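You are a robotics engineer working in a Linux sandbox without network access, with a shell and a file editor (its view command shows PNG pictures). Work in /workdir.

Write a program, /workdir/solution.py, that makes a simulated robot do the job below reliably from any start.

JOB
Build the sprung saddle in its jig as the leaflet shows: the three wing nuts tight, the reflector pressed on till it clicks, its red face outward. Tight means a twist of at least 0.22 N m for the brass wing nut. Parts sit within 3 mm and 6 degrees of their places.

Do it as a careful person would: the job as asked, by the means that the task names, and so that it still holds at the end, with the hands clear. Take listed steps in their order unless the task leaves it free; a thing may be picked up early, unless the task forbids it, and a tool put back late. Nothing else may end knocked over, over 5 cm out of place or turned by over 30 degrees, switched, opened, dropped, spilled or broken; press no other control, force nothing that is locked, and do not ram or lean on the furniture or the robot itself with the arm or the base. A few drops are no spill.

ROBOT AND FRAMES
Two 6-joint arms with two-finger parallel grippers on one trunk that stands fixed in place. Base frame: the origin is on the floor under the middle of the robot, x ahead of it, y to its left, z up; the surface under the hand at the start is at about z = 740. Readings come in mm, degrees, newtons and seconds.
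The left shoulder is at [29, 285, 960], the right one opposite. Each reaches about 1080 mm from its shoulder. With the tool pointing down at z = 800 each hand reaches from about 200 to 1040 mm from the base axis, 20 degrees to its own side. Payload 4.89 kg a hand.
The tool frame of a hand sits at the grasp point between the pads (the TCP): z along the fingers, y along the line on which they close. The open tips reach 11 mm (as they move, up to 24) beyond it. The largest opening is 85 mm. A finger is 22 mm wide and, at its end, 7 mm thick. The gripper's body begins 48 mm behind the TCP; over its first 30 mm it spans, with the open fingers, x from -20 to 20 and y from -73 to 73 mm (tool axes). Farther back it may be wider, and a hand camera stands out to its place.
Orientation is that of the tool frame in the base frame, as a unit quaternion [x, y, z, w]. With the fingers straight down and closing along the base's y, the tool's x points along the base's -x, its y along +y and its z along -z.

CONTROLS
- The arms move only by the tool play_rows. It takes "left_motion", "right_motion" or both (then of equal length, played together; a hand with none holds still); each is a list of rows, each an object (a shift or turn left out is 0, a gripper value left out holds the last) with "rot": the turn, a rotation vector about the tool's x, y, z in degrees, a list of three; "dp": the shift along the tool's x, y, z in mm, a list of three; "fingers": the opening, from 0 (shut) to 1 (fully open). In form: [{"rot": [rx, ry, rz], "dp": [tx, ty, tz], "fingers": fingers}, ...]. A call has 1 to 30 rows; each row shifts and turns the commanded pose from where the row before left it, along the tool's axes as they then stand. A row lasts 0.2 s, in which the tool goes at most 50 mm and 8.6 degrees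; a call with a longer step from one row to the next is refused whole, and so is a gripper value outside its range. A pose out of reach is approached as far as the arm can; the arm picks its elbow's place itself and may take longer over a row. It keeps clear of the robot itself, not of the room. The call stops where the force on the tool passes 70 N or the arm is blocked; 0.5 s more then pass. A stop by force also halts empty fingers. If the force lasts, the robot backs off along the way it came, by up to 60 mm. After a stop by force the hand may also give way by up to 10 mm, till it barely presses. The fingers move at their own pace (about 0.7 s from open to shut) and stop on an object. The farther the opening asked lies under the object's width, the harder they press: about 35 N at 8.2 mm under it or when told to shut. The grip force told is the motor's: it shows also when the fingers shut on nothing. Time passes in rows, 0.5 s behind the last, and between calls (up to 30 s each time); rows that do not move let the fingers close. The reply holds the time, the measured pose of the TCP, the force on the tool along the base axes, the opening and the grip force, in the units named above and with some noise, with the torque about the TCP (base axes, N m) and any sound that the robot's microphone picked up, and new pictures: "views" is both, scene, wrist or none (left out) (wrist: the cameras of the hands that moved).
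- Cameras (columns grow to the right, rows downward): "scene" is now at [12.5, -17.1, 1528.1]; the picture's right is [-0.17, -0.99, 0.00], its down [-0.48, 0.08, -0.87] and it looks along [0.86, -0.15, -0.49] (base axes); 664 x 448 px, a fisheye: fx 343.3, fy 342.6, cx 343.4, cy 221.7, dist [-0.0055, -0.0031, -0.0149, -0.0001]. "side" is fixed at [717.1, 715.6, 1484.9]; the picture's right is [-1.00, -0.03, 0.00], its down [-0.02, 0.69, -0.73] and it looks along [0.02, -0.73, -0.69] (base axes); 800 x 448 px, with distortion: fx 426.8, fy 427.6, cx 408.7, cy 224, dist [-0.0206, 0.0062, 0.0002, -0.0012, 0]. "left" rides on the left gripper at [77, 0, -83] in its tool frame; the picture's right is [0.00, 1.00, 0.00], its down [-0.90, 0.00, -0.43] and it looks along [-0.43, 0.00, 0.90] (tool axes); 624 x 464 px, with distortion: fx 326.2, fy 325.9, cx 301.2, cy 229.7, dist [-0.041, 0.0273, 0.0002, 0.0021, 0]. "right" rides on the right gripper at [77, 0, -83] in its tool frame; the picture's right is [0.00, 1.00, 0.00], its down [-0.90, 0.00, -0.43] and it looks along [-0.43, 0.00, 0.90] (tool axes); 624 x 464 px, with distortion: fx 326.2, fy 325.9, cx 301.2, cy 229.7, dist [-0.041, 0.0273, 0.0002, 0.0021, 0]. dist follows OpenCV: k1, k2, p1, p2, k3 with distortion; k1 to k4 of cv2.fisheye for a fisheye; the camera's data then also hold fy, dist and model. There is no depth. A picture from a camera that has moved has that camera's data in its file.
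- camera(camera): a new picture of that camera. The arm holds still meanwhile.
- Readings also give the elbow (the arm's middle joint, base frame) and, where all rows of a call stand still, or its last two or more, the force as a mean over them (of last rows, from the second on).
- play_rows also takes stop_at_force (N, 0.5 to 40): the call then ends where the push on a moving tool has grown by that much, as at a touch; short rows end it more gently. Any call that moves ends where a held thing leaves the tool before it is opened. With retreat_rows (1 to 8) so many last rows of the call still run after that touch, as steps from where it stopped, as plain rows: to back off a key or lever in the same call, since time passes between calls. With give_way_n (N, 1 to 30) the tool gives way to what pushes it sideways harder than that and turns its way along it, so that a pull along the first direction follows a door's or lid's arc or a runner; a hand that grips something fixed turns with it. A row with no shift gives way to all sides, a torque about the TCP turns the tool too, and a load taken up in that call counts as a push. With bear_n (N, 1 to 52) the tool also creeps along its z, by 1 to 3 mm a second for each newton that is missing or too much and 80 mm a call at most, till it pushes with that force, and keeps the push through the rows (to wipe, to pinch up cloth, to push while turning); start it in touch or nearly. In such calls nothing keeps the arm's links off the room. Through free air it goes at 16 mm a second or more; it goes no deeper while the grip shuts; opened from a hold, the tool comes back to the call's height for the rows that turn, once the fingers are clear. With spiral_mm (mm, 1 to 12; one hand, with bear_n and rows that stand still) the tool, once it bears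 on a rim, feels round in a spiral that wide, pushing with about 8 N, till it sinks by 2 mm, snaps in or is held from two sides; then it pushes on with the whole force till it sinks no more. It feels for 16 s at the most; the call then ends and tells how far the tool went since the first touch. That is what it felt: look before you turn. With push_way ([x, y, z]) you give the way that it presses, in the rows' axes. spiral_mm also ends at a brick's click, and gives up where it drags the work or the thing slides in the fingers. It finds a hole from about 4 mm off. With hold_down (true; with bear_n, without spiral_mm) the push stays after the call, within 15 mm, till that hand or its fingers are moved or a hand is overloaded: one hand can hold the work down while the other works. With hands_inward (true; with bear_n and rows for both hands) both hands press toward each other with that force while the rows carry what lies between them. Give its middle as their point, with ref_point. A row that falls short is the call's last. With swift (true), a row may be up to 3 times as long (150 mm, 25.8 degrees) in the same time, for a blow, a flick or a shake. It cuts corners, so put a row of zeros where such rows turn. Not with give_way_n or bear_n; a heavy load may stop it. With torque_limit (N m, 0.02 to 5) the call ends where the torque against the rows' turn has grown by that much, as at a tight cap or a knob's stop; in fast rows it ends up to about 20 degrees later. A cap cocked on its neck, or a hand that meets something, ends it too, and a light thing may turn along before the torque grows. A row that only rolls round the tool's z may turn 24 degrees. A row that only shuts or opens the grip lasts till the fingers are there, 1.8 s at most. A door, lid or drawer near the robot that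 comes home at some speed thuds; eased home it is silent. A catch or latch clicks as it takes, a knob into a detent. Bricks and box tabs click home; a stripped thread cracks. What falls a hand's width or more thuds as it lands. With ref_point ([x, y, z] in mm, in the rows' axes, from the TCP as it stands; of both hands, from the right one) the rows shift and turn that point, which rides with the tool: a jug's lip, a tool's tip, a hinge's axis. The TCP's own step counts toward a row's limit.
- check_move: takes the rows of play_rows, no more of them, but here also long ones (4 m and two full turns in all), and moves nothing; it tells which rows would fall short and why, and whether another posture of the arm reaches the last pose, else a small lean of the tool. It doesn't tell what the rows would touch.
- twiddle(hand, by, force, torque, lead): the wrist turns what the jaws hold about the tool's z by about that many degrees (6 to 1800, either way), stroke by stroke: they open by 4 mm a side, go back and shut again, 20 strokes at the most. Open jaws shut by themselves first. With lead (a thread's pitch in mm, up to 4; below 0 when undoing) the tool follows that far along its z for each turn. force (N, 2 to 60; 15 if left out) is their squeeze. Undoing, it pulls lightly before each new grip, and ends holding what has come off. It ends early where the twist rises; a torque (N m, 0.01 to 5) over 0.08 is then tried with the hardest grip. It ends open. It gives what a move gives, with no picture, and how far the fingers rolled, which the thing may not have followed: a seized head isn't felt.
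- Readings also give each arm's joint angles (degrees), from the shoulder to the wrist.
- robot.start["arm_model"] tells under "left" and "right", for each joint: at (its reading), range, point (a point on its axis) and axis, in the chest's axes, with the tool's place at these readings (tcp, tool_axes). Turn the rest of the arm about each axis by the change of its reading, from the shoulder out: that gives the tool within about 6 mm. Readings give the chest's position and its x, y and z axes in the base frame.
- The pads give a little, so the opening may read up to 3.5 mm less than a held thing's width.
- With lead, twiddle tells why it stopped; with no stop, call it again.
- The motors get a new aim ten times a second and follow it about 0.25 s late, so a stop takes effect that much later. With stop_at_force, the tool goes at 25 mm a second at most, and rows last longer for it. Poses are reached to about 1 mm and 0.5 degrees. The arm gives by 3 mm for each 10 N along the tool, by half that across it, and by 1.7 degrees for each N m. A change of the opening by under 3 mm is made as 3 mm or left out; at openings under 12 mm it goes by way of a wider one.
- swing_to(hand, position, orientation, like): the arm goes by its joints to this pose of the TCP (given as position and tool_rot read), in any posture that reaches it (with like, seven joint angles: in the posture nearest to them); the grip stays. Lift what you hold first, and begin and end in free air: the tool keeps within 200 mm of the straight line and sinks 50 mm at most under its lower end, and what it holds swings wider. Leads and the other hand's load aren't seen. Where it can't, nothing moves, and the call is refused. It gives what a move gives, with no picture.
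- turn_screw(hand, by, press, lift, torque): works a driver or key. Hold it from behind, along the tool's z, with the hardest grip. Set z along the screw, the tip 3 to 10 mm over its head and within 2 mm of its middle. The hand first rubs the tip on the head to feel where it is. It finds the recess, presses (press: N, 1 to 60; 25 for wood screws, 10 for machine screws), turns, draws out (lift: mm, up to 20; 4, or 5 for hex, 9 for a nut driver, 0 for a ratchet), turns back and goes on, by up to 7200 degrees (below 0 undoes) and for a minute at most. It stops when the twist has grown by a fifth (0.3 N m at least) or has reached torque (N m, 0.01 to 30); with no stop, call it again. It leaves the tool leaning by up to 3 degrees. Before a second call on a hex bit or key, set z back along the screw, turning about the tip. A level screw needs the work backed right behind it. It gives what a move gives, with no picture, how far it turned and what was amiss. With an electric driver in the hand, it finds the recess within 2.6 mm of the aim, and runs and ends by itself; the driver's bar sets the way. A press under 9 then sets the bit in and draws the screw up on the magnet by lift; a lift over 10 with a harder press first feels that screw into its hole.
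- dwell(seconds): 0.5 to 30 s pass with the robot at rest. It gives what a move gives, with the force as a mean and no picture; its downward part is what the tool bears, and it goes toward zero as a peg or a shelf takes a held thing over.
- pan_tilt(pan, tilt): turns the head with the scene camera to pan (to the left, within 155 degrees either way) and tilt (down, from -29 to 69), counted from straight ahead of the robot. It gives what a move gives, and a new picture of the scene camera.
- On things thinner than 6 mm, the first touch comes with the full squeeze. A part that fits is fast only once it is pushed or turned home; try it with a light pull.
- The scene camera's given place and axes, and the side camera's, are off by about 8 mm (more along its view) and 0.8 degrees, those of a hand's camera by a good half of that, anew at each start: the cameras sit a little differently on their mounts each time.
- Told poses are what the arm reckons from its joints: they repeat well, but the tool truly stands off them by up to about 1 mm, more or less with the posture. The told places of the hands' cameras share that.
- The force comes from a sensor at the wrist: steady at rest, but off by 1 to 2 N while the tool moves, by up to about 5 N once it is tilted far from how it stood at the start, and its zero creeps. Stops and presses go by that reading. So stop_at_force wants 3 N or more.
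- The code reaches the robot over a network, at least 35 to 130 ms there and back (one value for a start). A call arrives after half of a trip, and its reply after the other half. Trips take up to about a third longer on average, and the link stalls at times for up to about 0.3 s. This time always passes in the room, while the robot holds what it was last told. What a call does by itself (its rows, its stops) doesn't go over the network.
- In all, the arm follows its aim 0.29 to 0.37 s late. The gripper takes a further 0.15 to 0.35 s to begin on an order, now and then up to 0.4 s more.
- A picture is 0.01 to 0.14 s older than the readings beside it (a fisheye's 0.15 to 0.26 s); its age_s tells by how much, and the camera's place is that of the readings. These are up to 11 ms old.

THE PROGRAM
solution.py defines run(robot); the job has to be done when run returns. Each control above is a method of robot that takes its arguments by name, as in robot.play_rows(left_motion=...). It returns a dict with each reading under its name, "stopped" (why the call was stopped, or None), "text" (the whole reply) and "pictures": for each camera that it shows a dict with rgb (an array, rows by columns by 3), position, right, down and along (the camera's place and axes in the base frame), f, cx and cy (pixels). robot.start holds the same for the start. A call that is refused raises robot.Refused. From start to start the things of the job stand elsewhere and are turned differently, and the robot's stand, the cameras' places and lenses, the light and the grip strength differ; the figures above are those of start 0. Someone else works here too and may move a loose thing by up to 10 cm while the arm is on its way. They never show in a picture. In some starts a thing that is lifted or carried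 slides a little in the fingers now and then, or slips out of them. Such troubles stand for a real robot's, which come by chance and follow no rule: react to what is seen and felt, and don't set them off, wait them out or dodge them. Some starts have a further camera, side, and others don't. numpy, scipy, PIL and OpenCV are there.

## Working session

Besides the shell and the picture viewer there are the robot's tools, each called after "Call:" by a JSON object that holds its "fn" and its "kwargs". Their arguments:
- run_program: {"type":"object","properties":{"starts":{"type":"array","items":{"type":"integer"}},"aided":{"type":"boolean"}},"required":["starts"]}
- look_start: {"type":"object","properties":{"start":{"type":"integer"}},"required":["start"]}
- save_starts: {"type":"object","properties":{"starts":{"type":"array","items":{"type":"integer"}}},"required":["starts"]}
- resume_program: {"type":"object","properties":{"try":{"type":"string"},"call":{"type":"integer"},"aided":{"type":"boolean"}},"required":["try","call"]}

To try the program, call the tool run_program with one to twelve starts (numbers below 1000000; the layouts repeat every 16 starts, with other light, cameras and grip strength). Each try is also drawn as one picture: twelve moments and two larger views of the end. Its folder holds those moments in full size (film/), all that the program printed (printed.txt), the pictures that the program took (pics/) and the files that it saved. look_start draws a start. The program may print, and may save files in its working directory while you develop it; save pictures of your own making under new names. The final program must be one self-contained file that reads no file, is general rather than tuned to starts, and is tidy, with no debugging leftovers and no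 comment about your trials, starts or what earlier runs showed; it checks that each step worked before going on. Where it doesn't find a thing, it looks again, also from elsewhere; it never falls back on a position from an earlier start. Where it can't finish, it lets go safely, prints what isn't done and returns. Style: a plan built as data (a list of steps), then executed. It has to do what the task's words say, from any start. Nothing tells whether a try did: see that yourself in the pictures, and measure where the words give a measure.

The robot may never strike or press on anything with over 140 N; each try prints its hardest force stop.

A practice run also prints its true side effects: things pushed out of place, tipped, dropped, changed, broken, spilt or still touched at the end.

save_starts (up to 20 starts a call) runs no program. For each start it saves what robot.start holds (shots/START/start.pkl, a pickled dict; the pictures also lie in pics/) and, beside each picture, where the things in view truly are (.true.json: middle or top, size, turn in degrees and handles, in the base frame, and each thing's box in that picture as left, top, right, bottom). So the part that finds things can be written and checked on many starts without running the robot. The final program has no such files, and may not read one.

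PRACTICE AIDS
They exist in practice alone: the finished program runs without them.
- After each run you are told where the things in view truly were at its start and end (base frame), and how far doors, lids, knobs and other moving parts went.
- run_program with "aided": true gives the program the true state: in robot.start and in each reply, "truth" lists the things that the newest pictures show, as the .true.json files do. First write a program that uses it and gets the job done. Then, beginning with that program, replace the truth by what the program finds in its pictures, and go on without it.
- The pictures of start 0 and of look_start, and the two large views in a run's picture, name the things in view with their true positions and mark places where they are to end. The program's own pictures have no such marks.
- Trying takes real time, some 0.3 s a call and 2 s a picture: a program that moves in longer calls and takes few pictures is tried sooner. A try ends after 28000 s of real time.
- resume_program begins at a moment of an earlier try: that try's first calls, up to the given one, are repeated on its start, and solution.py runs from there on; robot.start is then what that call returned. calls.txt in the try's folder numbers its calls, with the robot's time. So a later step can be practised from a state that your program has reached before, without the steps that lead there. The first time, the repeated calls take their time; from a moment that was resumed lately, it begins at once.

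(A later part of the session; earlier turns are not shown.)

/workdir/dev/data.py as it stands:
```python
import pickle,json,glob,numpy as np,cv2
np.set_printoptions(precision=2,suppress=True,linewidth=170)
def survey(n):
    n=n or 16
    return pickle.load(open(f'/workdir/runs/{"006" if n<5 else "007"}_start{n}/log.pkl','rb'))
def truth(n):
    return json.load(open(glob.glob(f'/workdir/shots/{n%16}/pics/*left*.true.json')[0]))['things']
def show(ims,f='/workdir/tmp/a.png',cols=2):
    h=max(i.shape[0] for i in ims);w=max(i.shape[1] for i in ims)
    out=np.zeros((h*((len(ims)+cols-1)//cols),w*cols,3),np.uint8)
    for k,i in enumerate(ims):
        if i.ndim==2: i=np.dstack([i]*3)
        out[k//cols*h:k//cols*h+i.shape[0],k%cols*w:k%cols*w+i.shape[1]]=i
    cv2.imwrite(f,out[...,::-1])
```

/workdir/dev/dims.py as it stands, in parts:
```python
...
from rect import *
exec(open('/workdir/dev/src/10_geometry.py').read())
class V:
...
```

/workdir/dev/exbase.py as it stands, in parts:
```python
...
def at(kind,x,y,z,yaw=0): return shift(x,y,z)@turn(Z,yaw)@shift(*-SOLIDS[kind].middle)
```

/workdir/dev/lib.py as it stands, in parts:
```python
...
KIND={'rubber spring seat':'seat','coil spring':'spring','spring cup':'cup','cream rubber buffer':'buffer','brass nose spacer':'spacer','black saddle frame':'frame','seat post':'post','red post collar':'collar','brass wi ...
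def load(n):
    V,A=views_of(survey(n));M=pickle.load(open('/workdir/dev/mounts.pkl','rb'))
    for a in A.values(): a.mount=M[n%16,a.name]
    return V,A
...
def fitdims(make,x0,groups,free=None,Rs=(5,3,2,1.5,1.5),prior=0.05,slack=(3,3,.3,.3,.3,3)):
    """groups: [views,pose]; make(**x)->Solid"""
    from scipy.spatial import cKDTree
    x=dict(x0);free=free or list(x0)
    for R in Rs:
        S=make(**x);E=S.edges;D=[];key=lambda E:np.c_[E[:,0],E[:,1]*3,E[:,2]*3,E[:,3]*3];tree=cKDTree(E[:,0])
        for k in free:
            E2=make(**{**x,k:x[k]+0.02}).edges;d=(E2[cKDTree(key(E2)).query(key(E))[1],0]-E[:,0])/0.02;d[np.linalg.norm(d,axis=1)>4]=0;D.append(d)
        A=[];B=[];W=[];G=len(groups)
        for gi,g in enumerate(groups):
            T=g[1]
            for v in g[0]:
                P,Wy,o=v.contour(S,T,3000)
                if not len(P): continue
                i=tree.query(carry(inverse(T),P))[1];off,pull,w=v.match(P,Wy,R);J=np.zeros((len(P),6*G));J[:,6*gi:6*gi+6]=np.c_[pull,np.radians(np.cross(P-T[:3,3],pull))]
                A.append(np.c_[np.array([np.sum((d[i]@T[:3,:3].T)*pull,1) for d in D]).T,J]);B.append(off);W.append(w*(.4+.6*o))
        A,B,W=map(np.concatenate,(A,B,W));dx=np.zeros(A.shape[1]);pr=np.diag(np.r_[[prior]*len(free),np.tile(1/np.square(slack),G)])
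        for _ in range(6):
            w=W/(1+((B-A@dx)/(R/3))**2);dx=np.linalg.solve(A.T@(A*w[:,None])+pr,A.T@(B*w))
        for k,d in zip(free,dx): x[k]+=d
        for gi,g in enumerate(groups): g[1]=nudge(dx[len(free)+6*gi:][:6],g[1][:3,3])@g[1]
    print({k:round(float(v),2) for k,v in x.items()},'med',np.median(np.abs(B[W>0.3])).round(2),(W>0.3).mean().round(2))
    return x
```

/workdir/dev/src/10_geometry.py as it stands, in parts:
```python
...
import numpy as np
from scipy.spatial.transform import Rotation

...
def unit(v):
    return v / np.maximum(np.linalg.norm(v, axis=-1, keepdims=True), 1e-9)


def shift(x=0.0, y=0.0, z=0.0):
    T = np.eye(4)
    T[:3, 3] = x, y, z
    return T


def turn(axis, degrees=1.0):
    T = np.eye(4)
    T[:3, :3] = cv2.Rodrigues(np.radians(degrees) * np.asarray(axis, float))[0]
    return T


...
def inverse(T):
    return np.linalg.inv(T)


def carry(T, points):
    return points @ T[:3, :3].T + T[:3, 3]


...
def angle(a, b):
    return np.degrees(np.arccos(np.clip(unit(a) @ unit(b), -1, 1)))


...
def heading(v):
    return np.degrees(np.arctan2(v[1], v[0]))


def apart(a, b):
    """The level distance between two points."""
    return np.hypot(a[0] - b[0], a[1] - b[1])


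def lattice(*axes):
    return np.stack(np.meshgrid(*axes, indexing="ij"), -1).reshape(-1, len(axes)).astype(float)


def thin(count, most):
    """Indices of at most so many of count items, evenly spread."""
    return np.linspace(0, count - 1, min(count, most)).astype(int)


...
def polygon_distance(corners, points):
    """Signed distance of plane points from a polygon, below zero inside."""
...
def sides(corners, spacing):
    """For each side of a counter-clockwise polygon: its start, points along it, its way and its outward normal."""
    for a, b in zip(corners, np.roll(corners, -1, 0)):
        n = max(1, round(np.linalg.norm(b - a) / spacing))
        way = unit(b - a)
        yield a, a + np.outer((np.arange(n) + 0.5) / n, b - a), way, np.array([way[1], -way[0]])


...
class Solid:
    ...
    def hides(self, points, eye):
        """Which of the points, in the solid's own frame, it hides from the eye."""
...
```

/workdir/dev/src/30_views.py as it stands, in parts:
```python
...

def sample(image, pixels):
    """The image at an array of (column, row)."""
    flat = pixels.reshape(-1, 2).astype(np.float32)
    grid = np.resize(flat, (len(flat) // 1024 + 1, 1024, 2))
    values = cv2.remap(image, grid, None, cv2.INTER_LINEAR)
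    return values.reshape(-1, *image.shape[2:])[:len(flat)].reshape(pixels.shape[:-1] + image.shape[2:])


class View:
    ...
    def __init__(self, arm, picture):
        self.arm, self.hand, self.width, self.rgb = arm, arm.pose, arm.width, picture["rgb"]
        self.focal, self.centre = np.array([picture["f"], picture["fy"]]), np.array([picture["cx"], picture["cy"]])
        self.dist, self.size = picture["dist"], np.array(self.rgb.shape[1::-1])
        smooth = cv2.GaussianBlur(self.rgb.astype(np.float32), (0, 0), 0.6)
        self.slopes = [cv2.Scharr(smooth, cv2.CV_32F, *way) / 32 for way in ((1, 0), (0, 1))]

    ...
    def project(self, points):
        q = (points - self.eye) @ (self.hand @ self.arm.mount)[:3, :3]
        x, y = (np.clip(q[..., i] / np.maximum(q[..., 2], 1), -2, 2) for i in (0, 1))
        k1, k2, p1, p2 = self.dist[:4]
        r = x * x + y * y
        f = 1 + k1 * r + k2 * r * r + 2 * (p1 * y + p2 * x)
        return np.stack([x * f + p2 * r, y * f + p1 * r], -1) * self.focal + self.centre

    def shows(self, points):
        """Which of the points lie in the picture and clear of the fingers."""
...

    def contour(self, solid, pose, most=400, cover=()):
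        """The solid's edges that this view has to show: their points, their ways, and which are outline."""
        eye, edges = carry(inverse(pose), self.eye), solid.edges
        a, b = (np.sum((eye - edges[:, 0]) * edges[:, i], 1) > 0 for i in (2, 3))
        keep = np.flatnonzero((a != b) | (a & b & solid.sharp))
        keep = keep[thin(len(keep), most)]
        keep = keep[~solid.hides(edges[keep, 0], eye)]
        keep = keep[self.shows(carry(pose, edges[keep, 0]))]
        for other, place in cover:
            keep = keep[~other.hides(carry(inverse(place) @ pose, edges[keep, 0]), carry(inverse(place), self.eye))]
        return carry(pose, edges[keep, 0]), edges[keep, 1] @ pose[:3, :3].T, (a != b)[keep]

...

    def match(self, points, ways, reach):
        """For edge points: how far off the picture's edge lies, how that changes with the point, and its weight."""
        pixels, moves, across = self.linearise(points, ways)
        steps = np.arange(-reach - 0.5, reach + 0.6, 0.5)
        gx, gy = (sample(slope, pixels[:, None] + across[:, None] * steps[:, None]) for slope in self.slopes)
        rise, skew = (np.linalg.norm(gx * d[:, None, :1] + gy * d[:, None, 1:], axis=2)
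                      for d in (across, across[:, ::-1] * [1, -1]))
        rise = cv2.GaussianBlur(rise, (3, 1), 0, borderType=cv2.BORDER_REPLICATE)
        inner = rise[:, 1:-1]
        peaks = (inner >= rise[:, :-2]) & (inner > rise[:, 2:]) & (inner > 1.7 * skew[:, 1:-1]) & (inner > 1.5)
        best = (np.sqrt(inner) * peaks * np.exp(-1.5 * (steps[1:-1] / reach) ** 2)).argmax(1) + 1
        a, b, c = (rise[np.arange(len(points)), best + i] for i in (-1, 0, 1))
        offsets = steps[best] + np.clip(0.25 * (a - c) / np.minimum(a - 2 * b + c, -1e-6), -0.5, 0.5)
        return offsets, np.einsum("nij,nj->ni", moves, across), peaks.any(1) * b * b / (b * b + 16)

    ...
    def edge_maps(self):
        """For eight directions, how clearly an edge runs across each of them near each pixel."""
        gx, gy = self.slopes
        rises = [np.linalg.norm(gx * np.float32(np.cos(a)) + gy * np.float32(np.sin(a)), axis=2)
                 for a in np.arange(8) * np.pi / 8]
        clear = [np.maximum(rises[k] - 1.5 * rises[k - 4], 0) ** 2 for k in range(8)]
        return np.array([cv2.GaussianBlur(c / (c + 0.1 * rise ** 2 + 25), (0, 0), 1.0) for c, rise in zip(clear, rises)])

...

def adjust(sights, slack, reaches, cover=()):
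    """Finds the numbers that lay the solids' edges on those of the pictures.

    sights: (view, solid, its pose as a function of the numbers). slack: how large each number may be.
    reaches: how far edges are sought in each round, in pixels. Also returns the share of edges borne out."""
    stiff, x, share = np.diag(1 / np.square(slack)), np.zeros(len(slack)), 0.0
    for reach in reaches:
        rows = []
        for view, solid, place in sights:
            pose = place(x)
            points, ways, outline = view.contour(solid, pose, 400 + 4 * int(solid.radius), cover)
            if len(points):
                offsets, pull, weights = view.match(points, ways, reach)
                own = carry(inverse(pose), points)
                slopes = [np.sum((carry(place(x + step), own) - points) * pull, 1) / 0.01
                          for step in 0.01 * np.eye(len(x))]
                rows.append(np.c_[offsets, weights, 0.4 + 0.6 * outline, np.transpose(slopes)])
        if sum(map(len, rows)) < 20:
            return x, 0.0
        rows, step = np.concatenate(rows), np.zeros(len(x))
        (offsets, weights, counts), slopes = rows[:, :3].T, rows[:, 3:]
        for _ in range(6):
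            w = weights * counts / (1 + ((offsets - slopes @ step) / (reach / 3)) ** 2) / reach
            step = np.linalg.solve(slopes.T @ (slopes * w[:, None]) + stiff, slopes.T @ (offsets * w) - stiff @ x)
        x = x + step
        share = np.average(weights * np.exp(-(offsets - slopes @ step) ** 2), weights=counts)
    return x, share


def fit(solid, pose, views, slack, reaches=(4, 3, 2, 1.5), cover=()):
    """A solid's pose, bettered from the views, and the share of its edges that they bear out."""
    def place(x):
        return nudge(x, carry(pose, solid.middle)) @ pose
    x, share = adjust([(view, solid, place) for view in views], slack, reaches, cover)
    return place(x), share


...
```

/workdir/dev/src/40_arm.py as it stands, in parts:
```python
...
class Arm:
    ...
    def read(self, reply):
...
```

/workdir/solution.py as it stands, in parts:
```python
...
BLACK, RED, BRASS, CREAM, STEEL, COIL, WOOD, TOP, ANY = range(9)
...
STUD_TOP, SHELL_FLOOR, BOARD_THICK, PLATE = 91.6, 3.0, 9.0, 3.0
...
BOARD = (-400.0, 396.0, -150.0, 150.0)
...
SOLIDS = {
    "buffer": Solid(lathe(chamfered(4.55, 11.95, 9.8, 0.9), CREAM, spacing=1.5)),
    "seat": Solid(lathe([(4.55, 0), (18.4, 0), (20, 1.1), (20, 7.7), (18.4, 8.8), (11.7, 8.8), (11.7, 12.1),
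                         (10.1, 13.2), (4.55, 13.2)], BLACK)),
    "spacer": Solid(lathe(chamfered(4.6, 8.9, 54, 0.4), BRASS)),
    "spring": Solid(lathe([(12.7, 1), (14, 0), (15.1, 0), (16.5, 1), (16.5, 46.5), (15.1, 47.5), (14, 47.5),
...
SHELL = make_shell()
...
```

View /workdir/tmp/a.png

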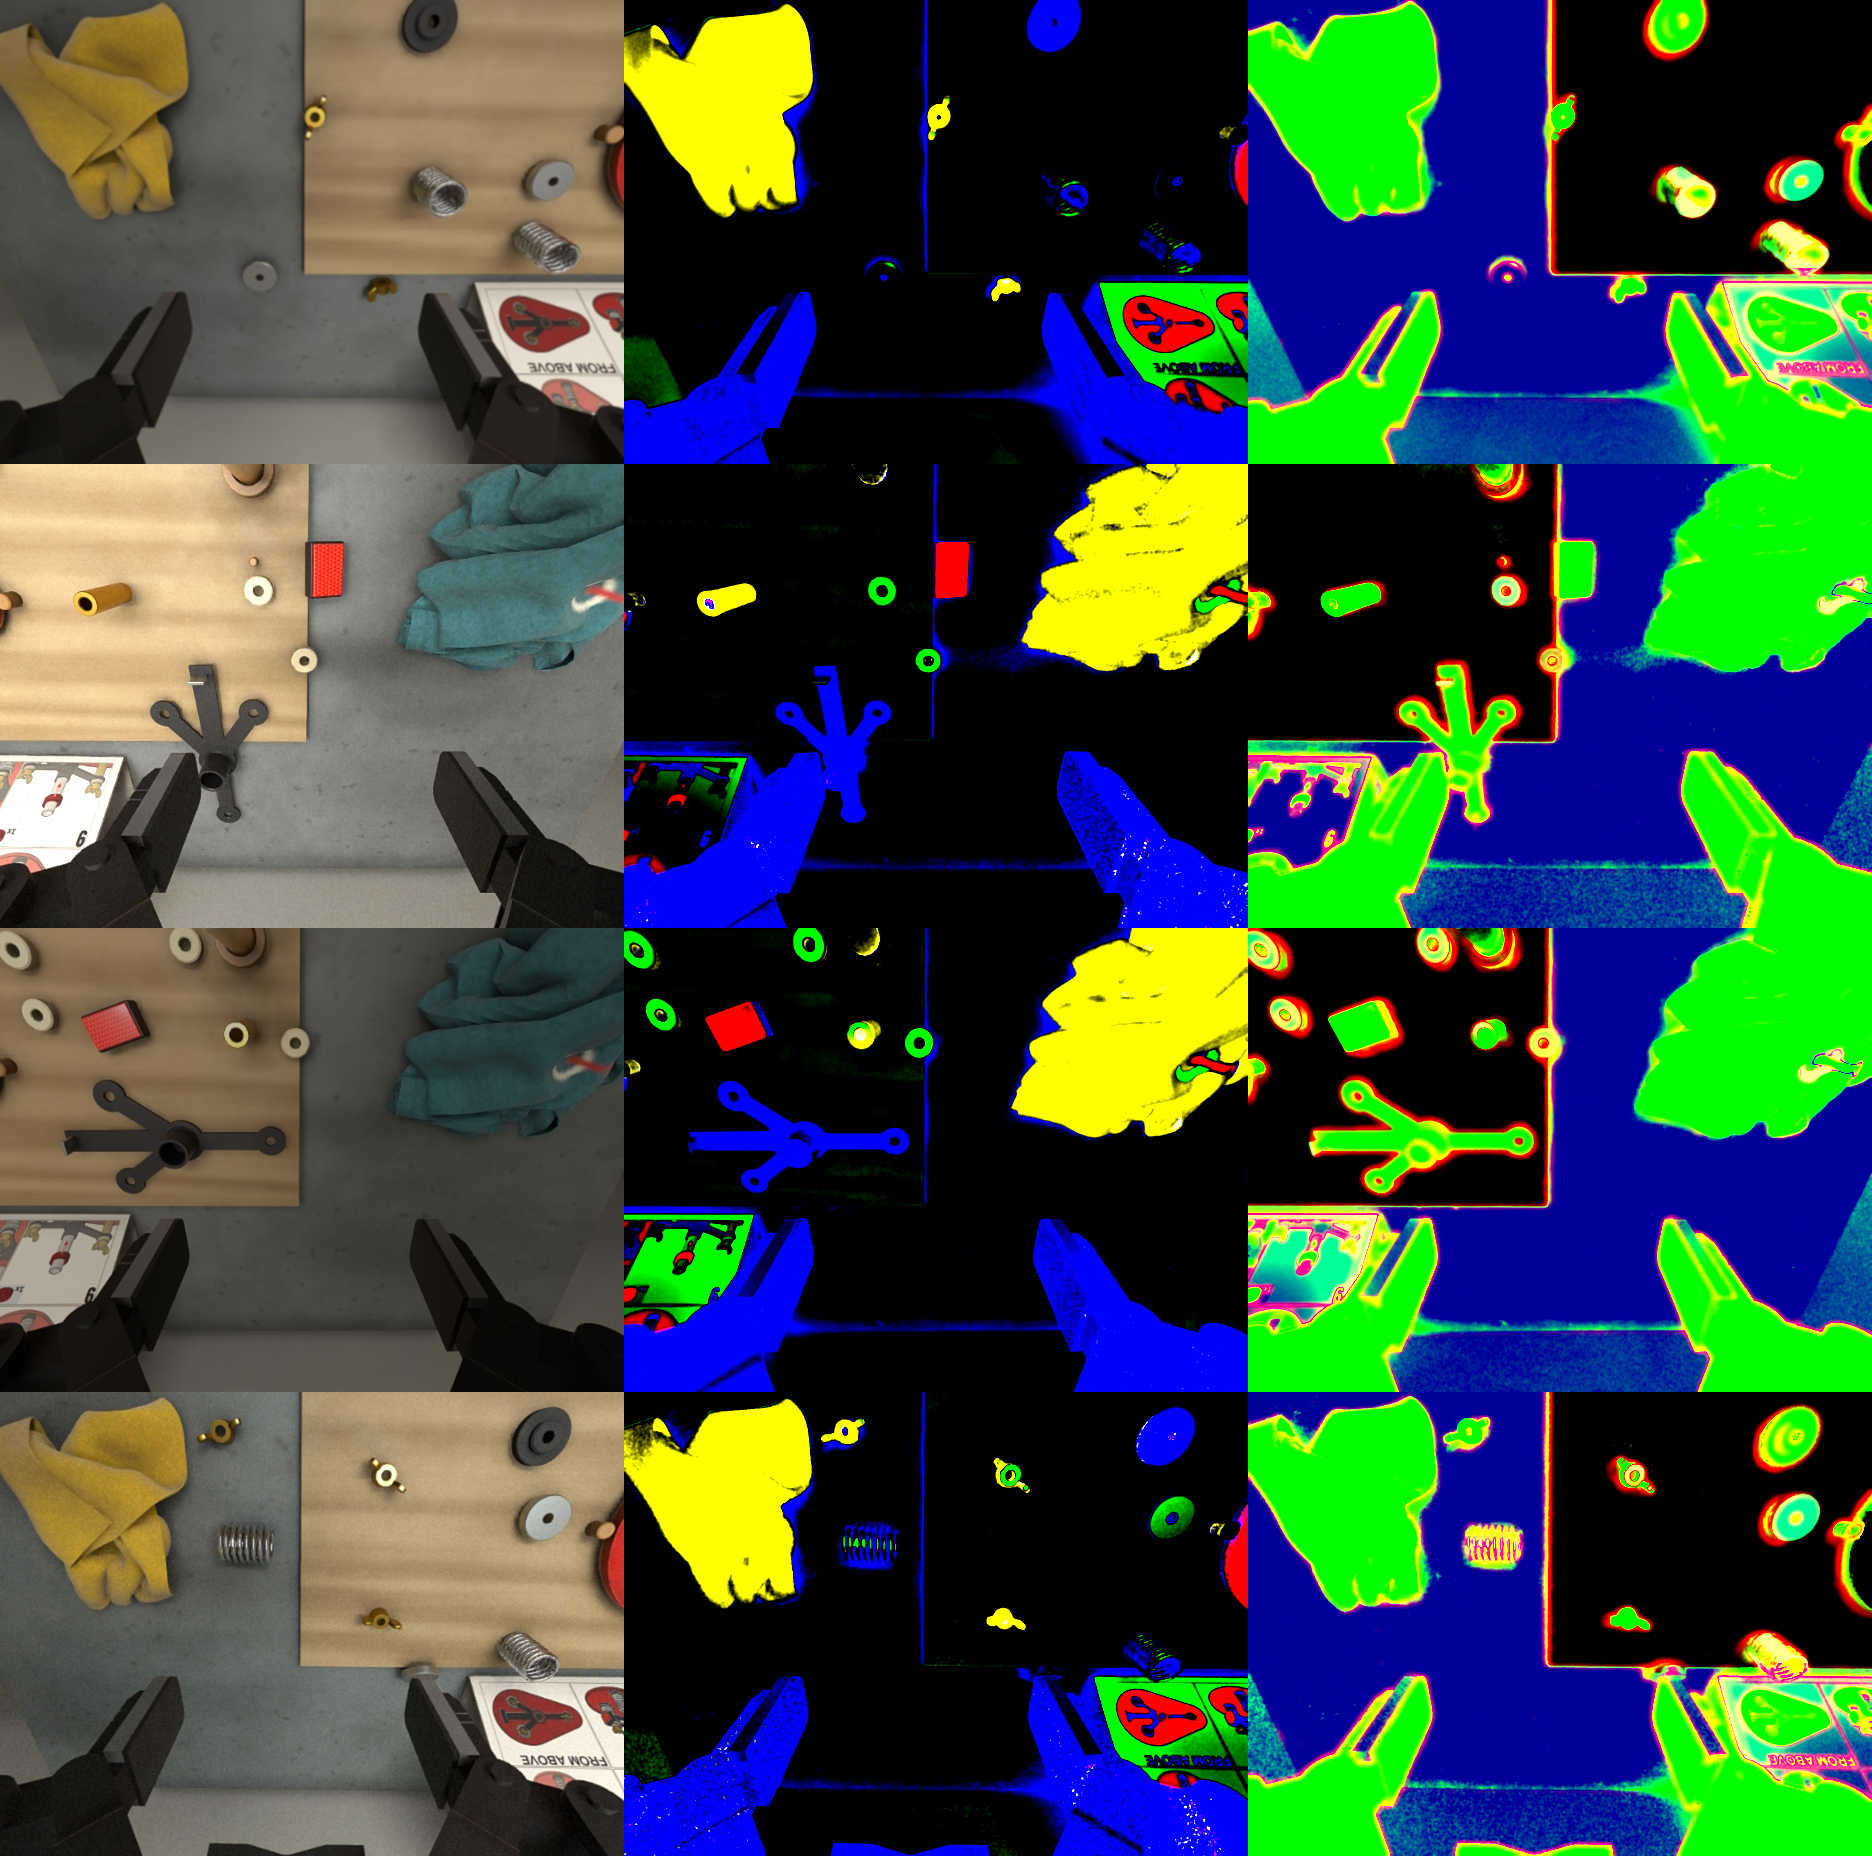

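```bash
cd /workdir && cat > dev/src/35_paints.py <<'E'


# ---------------------------------------------------------------- colours

GROUND_COLOURS = np.log(np.float32([(1, 1, 1), (1.27, 1.06, 0.80), (1.72, 0.49, 0.44)]))  # table, board, shell


def ramp(x, zero, one):
    return np.clip((x - zero) / np.float32(one - zero), 0, 1)


def blur(image, sigma):
    return cv2.GaussianBlur(image, (0, 0), sigma)


def disc(radius):
    return cv2.getStructuringElement(cv2.MORPH_ELLIPSE, (2 * radius + 1,) * 2)


def fence(outline, height):
    """Points all along a level outline."""
    points = np.concatenate([along for _, along, _, _ in sides(outline, 2)])
    return np.c_[points, np.full(len(points), height)]


def read_paints(view, jig):
    """Per pixel, from 0 to 255: the evidence for each paint (170 is none either way), how much it stands out
    from the table, the board and the shell, and how colourful it is."""
    zone = np.zeros(view.rgb.shape[:2], np.uint8)
    for k, outline in enumerate((fence(BOARD, 0), fence(TRAY, 14)), 1):
        cv2.fillPoly(zone, [np.rint(view.project(carry(jig, outline))).astype(np.int32)], k)
    logs = np.log(blur(view.rgb.astype(np.float32), 0.7) + 4)
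    probes = carry(jig, lattice(np.arange(-600, 600, 10), np.arange(-150, 450, 10), [0]))
    u, v = view.project(probes[view.shows(probes)]).astype(int).T
    u, v = u[zone[v, u] < 2], v[zone[v, u] < 2]
    logs -= np.median(logs[v, u] - GROUND_COLOURS[zone[v, u]], 0) if len(u) else np.median(logs, (0, 1))
    red, yellow, bright = logs[..., 0] - logs[..., 1], logs[..., 1] - logs[..., 2], np.log(np.exp(logs).mean(2))
    colourful, scarlet = np.hypot(red, yellow), ramp(red - yellow, 0.2, 0.45)
    grounds = [ramp(colourful, 0.13, 0.06), ramp(np.hypot(red - 0.18, yellow - 0.28), 0.15, 0.07), scarlet]
    bare, lit, light = np.choose(zone, grounds), bright - np.float32([0, 0.04, -0.13])[zone], 0
    for _ in range(3):
        weight = bare * np.exp(-((lit - light) / 0.3) ** 2)
        total, count = (blur(cv2.resize(m, None, fx=1 / 8, fy=1 / 8, interpolation=cv2.INTER_AREA), 5)
                        for m in (weight * lit, weight))
        light = cv2.resize(total / (count + 0.01), tuple(view.size))
    bright = bright - light
    grounds[0] *= ramp(np.abs(bright), 0.35, 0.18)
    grounds[1] *= ramp(bright, -0.8, -0.45)
    ground = np.max([like * cv2.dilate(np.uint8(zone == k), disc(6)) for k, like in enumerate(grounds)], 0)
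    slope = np.hypot(*(cv2.Scharr(np.exp(bright), cv2.CV_32F, *way) / 32 for way in ((1, 0), (0, 1))))
    busy = blur(np.minimum(slope, 0.1), 3)
    grey, brass = ramp(colourful, 0.25, 0.12), ramp(yellow - red, 0.18, 0.32)
    paints = [np.maximum(grey * ramp(bright, -0.15, -0.45), ramp(bright, -1.1, -1.5)), scarlet,
              np.maximum(brass, 0.5 * ramp(bright, 0.3, 0.45)), ramp(bright, 0.12, 0.3) * ramp(red, 0.16, 0.1),
              grey * ramp(bright, -0.5, -0.25), ramp(busy, 0.025, 0.055) * (1 - brass) * (1 - scarlet)]
    maps = [(paint - np.maximum(ground, 0.5) + 1) / 1.5 for paint in paints] + [(1.3 - 0.3 * ground) / 1.5]
    maps += [np.maximum(1 - ground, ramp(busy, 0.012, 0.035)), ramp(colourful, 0.2, 0.35)]
    return np.uint8(255 * np.dstack(maps) + 0.5)
E
cat > dev/src/50_bench.py <<'E'


# ---------------------------------------------------------------- what lies on the bench

KIT = {"buffer": 4, "seat": 2, "spacer": 1, "spring": 2, "cup": 2, "frame": 1, "nut": 3, "post": 1, "collar": 1,
       "reflector": 1}
ROUND = {"buffer", "seat", "spacer", "spring", "cup", "post", "collar"}
ENDS_ALIKE = {"buffer", "spacer", "spring", "post", "collar"}
UPRIGHT, LYING, UPSIDE_DOWN = np.eye(4), turn(Y, 90), turn(Y, 180)
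RESTS = {"seat": [UPRIGHT, UPSIDE_DOWN], "cup": [UPRIGHT, UPSIDE_DOWN], "frame": [UPRIGHT],
         "nut": [UPRIGHT, turn(X, 110)], "reflector": [UPRIGHT, LYING, turn(Y, -90), turn(X, 90)],
         **{kind: [UPRIGHT, LYING] for kind in ENDS_ALIKE}}
CORNER, CELL, CELLS = np.array([300.0, -800.0]), 2.0, (450, 800)
MAP = CORNER + CELL * (lattice(*map(np.arange, CELLS)) + 0.5)


def cells(points):
    return tuple(np.clip(((points[..., i] - CORNER[i]) / CELL).astype(int), 0, CELLS[i] - 1) for i in (0, 1))


def stamp(heights, solid, pose):
    points = carry(pose, solid.points)
    np.maximum.at(heights, cells(points), points[:, 2])


class Thing:
    def __init__(self, kind, pose):
        self.kind, self.solid, self.pose = kind, SOLIDS[kind], pose
        self.gain = self.colour = self.share = 0.0

    @property
    def middle(self):
        return carry(self.pose, self.solid.middle)

    @property
    def likely(self):
        return self.share > 0.2 and self.gain > 0

    def overlaps(self, solid, pose):
        own = self.solid.points[thin(len(self.solid.points), 300)]
        points = carry(inverse(pose) @ self.pose, self.solid.middle + 0.8 * (own - self.solid.middle))
        return np.mean(cKDTree(solid.points).query(points, distance_upper_bound=3)[0] < 3) > 0.2


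def from_above(views, read, heights):
    """For each cell of the map: the mean of read(view) over the views that show the cell at this height."""
    coarse = np.c_[MAP, heights.ravel()].reshape(*CELLS, 3)[::2, ::2].reshape(-1, 3)
    total, count = 0.0, 0.0
    for view in views:
        near = 1e5 * view.shows(coarse) / np.sum((coarse - view.eye) ** 2, 1)
        total = total + near[:, None] ** 2 * sample(read(view), view.project(coarse)).reshape(len(coarse), -1)
        count = count + near[:, None] ** 2
    mean = np.float32(total / (count + 1e-3)).reshape(CELLS[0] // 2, CELLS[1] // 2, -1)
    return cv2.resize(mean, CELLS[::-1])


def find_shell(views, table):
    """The shell is the largest red patch; its nose is the patch's thin end."""
    def redness(view):
        return np.float32(view.rgb[..., 0] > 2.0 * view.rgb[..., 1] + 10)
    red = np.uint8(from_above(views, redness, np.full(CELLS, table + 15)) > 0.5)
    red = cv2.morphologyEx(cv2.morphologyEx(red, cv2.MORPH_CLOSE, disc(4)), cv2.MORPH_OPEN, disc(10))
    labels = cv2.connectedComponents(red)[1].ravel()
    if not labels.any():
        return None
    patch = MAP[labels == np.bincount(labels)[1:].argmax() + 1]
    middle = patch.mean(0)
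    way = np.linalg.svd(patch - middle, full_matrices=False)[2][0]
    way *= np.sign(np.mean(((patch - middle) @ way) ** 3))
    offsets, best = lattice(*[np.arange(-20, 21, 2)] * 2, np.arange(-12, 13, 3)), []
    for yaw in heading(way) + np.arange(-12, 13, 1.5):
        pose = shift(*middle + 17 * way, table + BOARD_THICK) @ turn(Z, yaw)
        votes = sum(view.echo(*view.contour(SHELL, pose, 80)[:2], offsets) for view in views)
        best.append((votes.max(), shift(*offsets[votes.argmax()]) @ pose))
    pose, share = fit(SHELL, max(best, key=lambda b: b[0])[1], views, (5, 5, 5, 0.1, 0.1, 2), (6, 4, 3, 2, 1.5))
    return pose if share > 0.25 else None


class Bench:
    """The jig, what is built on the shell, the loose things, and maps of how high all this stands."""

    def __init__(self, shell, views):
        self.shell, self.built, self.things = shell, [], []
        self.jig = fit(JIG, shell, views, (3, 3, 0.3, 0.05, 0.05, 1), (5, 3, 2, 1.5), [(SHELL, shell)])[0]
        self.table = self.jig[2, 3] - BOARD_THICK
        x, y, _ = carry(inverse(self.jig), np.c_[MAP, np.full(len(MAP), self.table)]).T.reshape(3, *CELLS)
        self.brink = polygon_distance(BOARD, np.c_[x.ravel(), y.ravel()]).reshape(CELLS)
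        in_tray = polygon_distance(TRAY, np.c_[x.ravel(), y.ravel()]).reshape(CELLS) < 0
        self.floor = np.float32(self.table + BOARD_THICK * (self.brink < 0) + SHELL_FLOOR * in_tray)
        leaflet = (np.abs(x + 5) < 232) * np.clip((-160 - y) * 2.2, 0, 280)
        gaudy = np.uint8((from_above(views, self.paints, self.floor + 10)[..., -1] > 110) & (self.brink > 12))
        cloths = cv2.morphologyEx(cv2.morphologyEx(gaudy, cv2.MORPH_OPEN, disc(3)), cv2.MORPH_CLOSE, disc(3))
        cloths = gaudy & cv2.dilate(cv2.morphologyEx(cloths, cv2.MORPH_OPEN, disc(15)), disc(10))
        self.clutter = np.maximum(leaflet, 50.0 * cv2.morphologyEx(cloths, cv2.MORPH_CLOSE, disc(10)))
        self.fixtures = np.maximum(self.floor, np.float32(self.table + self.clutter))
        stamp(self.fixtures, JIG, self.jig)

    def paints(self, view):
        if view.paints is None:
            view.paints = read_paints(view, self.jig)
        return view.paints

    def assembly(self):
        return [(SHELL, self.shell)] + [(SOLIDS[kind], self.shell @ place) for kind, place in self.built]

    def solids(self, without=None):
        return self.assembly() + [(thing.solid, thing.pose) for thing in self.things if thing is not without]

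    def rested(self, solid, pose, offsets=np.zeros((1, 3))):
        """The level offsets, each with the rise or fall that brings the solid to rest on what is under it."""
        points = carry(pose, solid.edges[solid.sharp, 0])
        points = points[thin(len(points), 250)] + offsets[:, None]
        return np.c_[offsets[:, :2], (self.floor[cells(points)] - points[..., 2]).max(1)]

    def attitudes(self, kind, spot):
        """The ways that a part may lie here: flat, or tipped over the board's edge."""
        poses, step = [], 6 if kind == "frame" else 20
        for rest in RESTS[kind]:
            alike = kind in ROUND and rest is not LYING
            halves = kind in ENDS_ALIKE or kind in ("nut", "reflector") and rest is UPRIGHT and kind == "nut"
            poses += [turn(Z, yaw) @ rest for yaw in range(0, 1 if alike else 180 if halves else 360, step)]
        if -5 < self.brink[cells(spot)] < SOLIDS[kind].radius and kind != "frame":
            outward = unit(np.array([self.brink[cells(spot + 4 * d)] - self.brink[cells(spot - 4 * d)] for d in (X, Y, Z)]))
            poses += [turn(np.cross(Z, outward), tilt) @ pose for pose in poses for tilt in (15, 30)]
        return poses

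    def votes(self, solid, pose, views, offsets, cover, most):
        """For each offset of the solid: the evidence from colours and edges (in square mm), and for colours alone
        the mean."""
        gain, colour, area = np.zeros(len(offsets)), np.zeros(len(offsets)), 1e-6
        for view in views:
            eye, skin = carry(inverse(pose), view.eye), solid.skin
            facing = np.sum(unit(eye - skin[:, 0]) * skin[:, 1], 1)
            front = np.flatnonzero(facing > 0.15)
            keep = front[thin(len(front), most)]
            weight = 4 * len(front) / len(keep)
            keep = keep[view.sees(solid, pose, skin[keep, 0], cover)]
            weight = weight * facing[keep] * (0.7 + 0.3 * skin[keep, 1] @ pose[2, :3])
            u, v = view.shifted(carry(pose, skin[keep, 0]), offsets)
            colour += (self.paints(view)[v, u, solid.paint[keep]] / 170 - 1) @ weight
            area += weight.sum()
            points, ways, _, length = view.contour(solid, pose, most, cover)
            gain += 6 * length * (view.echo(points, ways, offsets) - 0.15 * len(points))
        return (gain + colour) / len(views), colour / area

    def judge(self, thing, views, cover, slack):
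        """Lays the thing on the pictures' edges and tells how well they bear it out."""
        thing.pose, thing.share = fit(thing.solid, thing.pose, views, slack, cover=cover)
        gain, colour = self.votes(thing.solid, thing.pose, views, np.zeros((1, 3)), cover, 400)
        thing.gain, thing.colour = gain[0], colour[0]
        return thing

    def identify(self, kind, spot, views, cover):
        """The pose in which a part of this kind best explains what the views show near the spot."""
        solid, spot = SOLIDS[kind], np.array([*spot[:2], self.floor[cells(spot)]])
        views = sorted((view for view in views if view.shows(spot[None])[0]), key=lambda v: np.linalg.norm(v.eye - spot))[:4]
        cover = [(other, place) for other, place in cover if apart(place[:3, 3], spot) < other.radius + solid.radius + 80]
        if not views:
            return Thing(kind, shift(*spot))
        level, tries = lattice(*[np.arange(-12, 13, 2.0)] * 2, [0]), []
        for attitude in self.attitudes(kind, spot):
            pose = shift(*spot) @ attitude @ shift(*-solid.middle * (kind != "frame"))
            pose = shift(*self.rested(solid, pose)[0]) @ pose
            offsets = self.rested(solid, pose, level)
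            gain = self.votes(solid, pose, views[:3], offsets, cover, 90)[0]
            tries.append((gain.max(), shift(*offsets[gain.argmax()]) @ pose))
        tries = [self.judge(Thing(kind, pose), views, cover, (3, 3, 0.7, 4, 4, 8))
                 for _, pose in sorted(tries, key=lambda t: -t[0])[:3]]
        return max(tries, key=lambda thing: thing.gain)

    def spots(self, kind, above, count):
        """Where the map shows most of this kind's paints."""
        solid = SOLIDS[kind]
        paints = np.unique(solid.paint[solid.paint != ANY]) if kind != "post" else [ANY]
        strength = np.float32(np.maximum(above[..., paints].max(2) / 170 - 0.6, 0) * above[..., -2] / 255)
        strength = blur(strength * (self.clutter == 0), min(solid.radius, 35) / 2.5 / CELL)
        peaks = np.flatnonzero((strength == cv2.dilate(strength, disc(6))) & (strength > 0.03))
        return MAP[peaks[np.argsort(-strength.ravel()[peaks])[:count]]]

    def search(self, views, wanted):
        """Adds to the things those of the wanted kinds and numbers that the views show."""
        above, cover, found = from_above(views, self.paints, self.floor + 8), self.solids(), []
        for solid, pose in cover:
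            taken = np.zeros(CELLS, np.float32)
            stamp(taken, solid, pose)
            above[cv2.dilate(taken, disc(2)) > self.floor + 5] = 0
        for kind, count in wanted.items():
            spots = list(self.spots(kind, above, count + 4)) + [carry(self.jig, np.array([*HOLDER, 0]))] * (kind == "post")
            found += [self.identify(kind, spot, views, cover) for spot in spots if count > 0]
        wanted = dict(wanted)
        self.found = found
        for thing in sorted(found, key=lambda thing: -thing.gain):
            if wanted[thing.kind] > 0 and thing.likely and not any(thing.overlaps(*other) for other in self.solids()):
                self.things.append(thing)
                wanted[thing.kind] -= 1
E
python3 - <<'E'
p='/workdir/dev/src/30_views.py';s=open(p).read()
a=s.index('    def contour(');b=s.index('    def match(')
s=s[:a]+'''    def sees(self, solid, pose, points, cover):
        """Which of these points of the solid are in plain view."""
        seen = self.shows(carry(pose, points))
        for other, place in [(solid, pose), *cover]:
            back = inverse(place)
            seen[seen] = ~other.hides(carry(back @ pose, points[seen]), carry(back, self.eye))
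        return seen

    def contour(self, solid, pose, most=400, cover=()):
        """The solid's edges that this view has to show: their points, their ways, which are outline, and the
        length that each stands for."""
        eye, edges = carry(inverse(pose), self.eye), solid.edges
        a, b = (np.einsum("ni,ni->n", eye - edges[:, 0], edges[:, i]) > 0 for i in (2, 3))
        every = np.flatnonzero((a != b) | (a & b & solid.sharp))
        keep = every[thin(len(every), most)]
        keep = keep[self.sees(solid, pose, edges[keep, 0], cover)]
        return carry(pose, edges[keep, 0]), edges[keep, 1] @ pose[:3, :3].T, (a != b)[keep], 2 * max(1, len(every) / most)

    def linearise(self, points):
        """The points' pixels, and how these move with the points."""
        pixels = self.project(points[:, None] + 0.1 * np.eye(4, 3, -1))
        return pixels[:, 0], (pixels[:, 1:] - pixels[:, :1]) / 0.1

    def shifted(self, points, offsets):
        """The columns and rows of the points for each of the offsets."""
        pixels, moves = self.linearise(points)
        return [np.clip(offsets @ moves[..., i].T + pixels[:, i] + 0.5, 0, self.size[i] - 1).astype(int) for i in (0, 1)]

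    def across(self, points, ways):
        return unit(self.project(points + 0.1 * ways) - self.project(points))[:, ::-1] * [1, -1]

'''+s[b:]
s=s.replace("pixels, moves, across = self.linearise(points, ways)\n        steps","(pixels, moves), across = self.linearise(points), self.across(points, ways)\n        steps")
a=s.index('        return np.array([cv2.GaussianBlur(c /');b=s.index('def adjust')
s=s[:a]+'''        return np.uint8([255 * blur(c / (c + 0.1 * rise ** 2 + 25), 1.0) for c, rise in zip(clear, rises)])

    def echo(self, points, ways, offsets):
        """For each offset of the edge points, how many of them come to lie on edges of the picture."""
        (u, v), across = self.shifted(points, offsets), self.across(points, ways)
        return self.edge_maps[np.rint(np.arctan2(across[:, 1], across[:, 0]) * 8 / np.pi).astype(int) % 8, v, u].sum(1) / 255


'''+s[b:]
s=s.replace("points, ways, outline = view.contour","points, ways, outline, _ = view.contour")
s=s.replace("        smooth = cv2.GaussianBlur(self.rgb.astype(np.float32), (0, 0), 0.6)\n","        self.paints, smooth = None, blur(self.rgb.astype(np.float32), 0.6)\n")
s=s.replace('''def sample(image''','''def blur(image, sigma):
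    return cv2.GaussianBlur(image, (0, 0), sigma)


def sample(image''')
open(p,'w').write(s)
p='/workdir/dev/src/35_paints.py';s=open(p).read()
s=s.replace('''def blur(image, sigma):
    return cv2.GaussianBlur(image, (0, 0), sigma)


''','');open(p,'w').write(s)
p='/workdir/dev/src/10_geometry.py';s=open(p).read()
s=s.replace("from scipy.spatial.transform","from scipy.spatial import cKDTree\nfrom scipy.spatial.transform");open(p,'w').write(s)
E
cat > dev/det.py <<'E'
import os;os.environ['OPENBLAS_NUM_THREADS']='1'
exec(open('/workdir/dev/lib.py').read());cv2.setNumThreads(1)
def desc(t):
    return f"{t.kind:9s} {t.middle.round()} tilt {angle(t.pose[:3,2],Z):3.0f} g {t.gain:5.0f} c {t.colour:5.2f} s {t.share:4.2f}"
def one(n,verbose=False):
    V,A=load(n);T=truth(n);t0=time.time()
    sh=find_shell(V,740.);t1=time.time();B=Bench(sh,V);t2=time.time();B.search(V,KIT);t3=time.time()
    print('==',n,sh[:3,3].round(1),(B.jig-sh)[:3,3],'times %.1f %.1f %.1f'%(t1-t0,t2-t1,t3-t2),len(B.things))
    used=set()
    for t in T:
        k=KIND[t['name']];c=[x for x in B.things if x.kind==k];x=min(c,key=lambda x:apart(x.middle,t['centre'])) if c else None
        if x is None or apart(x.middle,t['centre'])>8: print('  MISSED',k,np.round(t['centre']))
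        else:
            used.add(x);e=x.middle-t['centre']
            if verbose or np.abs(e).max()>2.5 or x.share<0.3 or 8<angle(x.pose[:3,2],Z)<172: print('  ',desc(x),e)
    for x in B.things:
        if x not in used: print('  +',desc(x))
    for x in sorted(B.found,key=lambda x:-x.gain):
        if x not in B.things and x.likely and not any(x.overlaps(*o) for o in B.solids()): print('   -',desc(x))
    sys.stdout.flush();return B,V
if __name__=='__main__':
    for n in map(int,sys.argv[1:]): B,V=one(n,len(sys.argv)==2)
E
python3 dev/det.py 14
```

```text
== 14 [829.5 104.2 747.2] [-0.5  -0.65  0.65] times 2.0 2.0 13.1 17
   seat      [ 639. -353.  745.] tilt   3 g  1100 c  0.49 s 0.58 [-2.66 -1.13 -0.55]
   spring    [929. -73. 771.] tilt   1 g   904 c  0.36 s 0.41 [-2.82 -1.73 -2.25]
   cup       [868. -75. 754.] tilt   3 g   737 c  0.35 s 0.52 [-2.59 -0.15 -1.26]
   seat      [ 746. -206.  755.] tilt   2 g  1194 c  0.42 s 0.57 [-1.95 -0.66 -0.09]
   spring    [ 873. -184.  771.] tilt   2 g  1084 c  0.37 s 0.45 [-2.65 -0.71 -2.35]
  MISSED cup [ 982. -348.  746.]
   buffer    [703. 263. 753.] tilt   1 g   514 c  0.12 s 0.74 [-0.06 -0.39 -0.73]
   buffer    [746. 499. 754.] tilt   3 g   464 c  0.22 s 0.67 [-0.84 -0.24 -0.24]
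   buffer    [788. 285. 753.] tilt   1 g   583 c  0.20 s 0.78 [-0.26 -0.19 -0.6 ]
   buffer    [776. 361. 753.] tilt   0 g   559 c  0.19 s 0.75 [-0.37 -0.23 -0.5 ]
   spacer    [800. 455. 776.] tilt   0 g   800 c  0.44 s 0.77 [-0.47 -0.1   0.03]
  MISSED frame [902. 379. 766.]
   post      [734. 455. 801.] tilt   1 g   687 c  0.19 s 0.47 [-0.58 -0.15 -0.2 ]
   collar    [588. 343. 747.] tilt   1 g   977 c  0.47 s 0.75 [-0.53 -0.68 -0.1 ]
   nut       [ 665. -138.  747.] tilt 109 g   350 c  0.25 s 0.29 [ 0.63  0.37 -1.95]
   nut       [ 814. -291.  759.] tilt   1 g   490 c  0.35 s 0.51 [-2.16 -0.38 -0.88]
  + frame     [901. 370. 765.] tilt   6 g  2066 c  0.19 s 0.25
  + cup       [ 739. -681.  745.] tilt   0 g   313 c  0.39 s 0.20
  + nut       [ 996. -215.  746.] tilt 106 g   203 c  0.14 s 0.31
   - cup       [1208.  736.  745.] tilt   3 g   224 c  0.32 s 0.26
   - seat      [362. 591. 745.] tilt 180 g   199 c  0.49 s 0.30
   - collar    [801. 400. 764.] tilt  91 g   190 c -0.19 s 0.32
   - nut       [377. 507. 747.] tilt 113 g    52 c -0.30 s 0.34
   - buffer    [1187.  318.  751.] tilt  89 g    36 c -0.05 s 0.23
```

```bash
cd /workdir && cat > /tmp/t.py <<'E'
exec(open('/workdir/dev/lib.py').read())
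V,A=load(14);sh=find_shell(V,740.);B=Bench(sh,V)
rgb=from_above(V,lambda v:v.rgb,B.floor+8);ab=from_above(V,B.paints,B.floor+8)
show([np.uint8(rgb),np.uint8(ab[...,-2]),np.uint8(ab[...,STEEL]),np.uint8(np.clip((B.fixtures-740)*4,0,255))])
E
python3 /tmp/t.py
```

```text
(no output)
```

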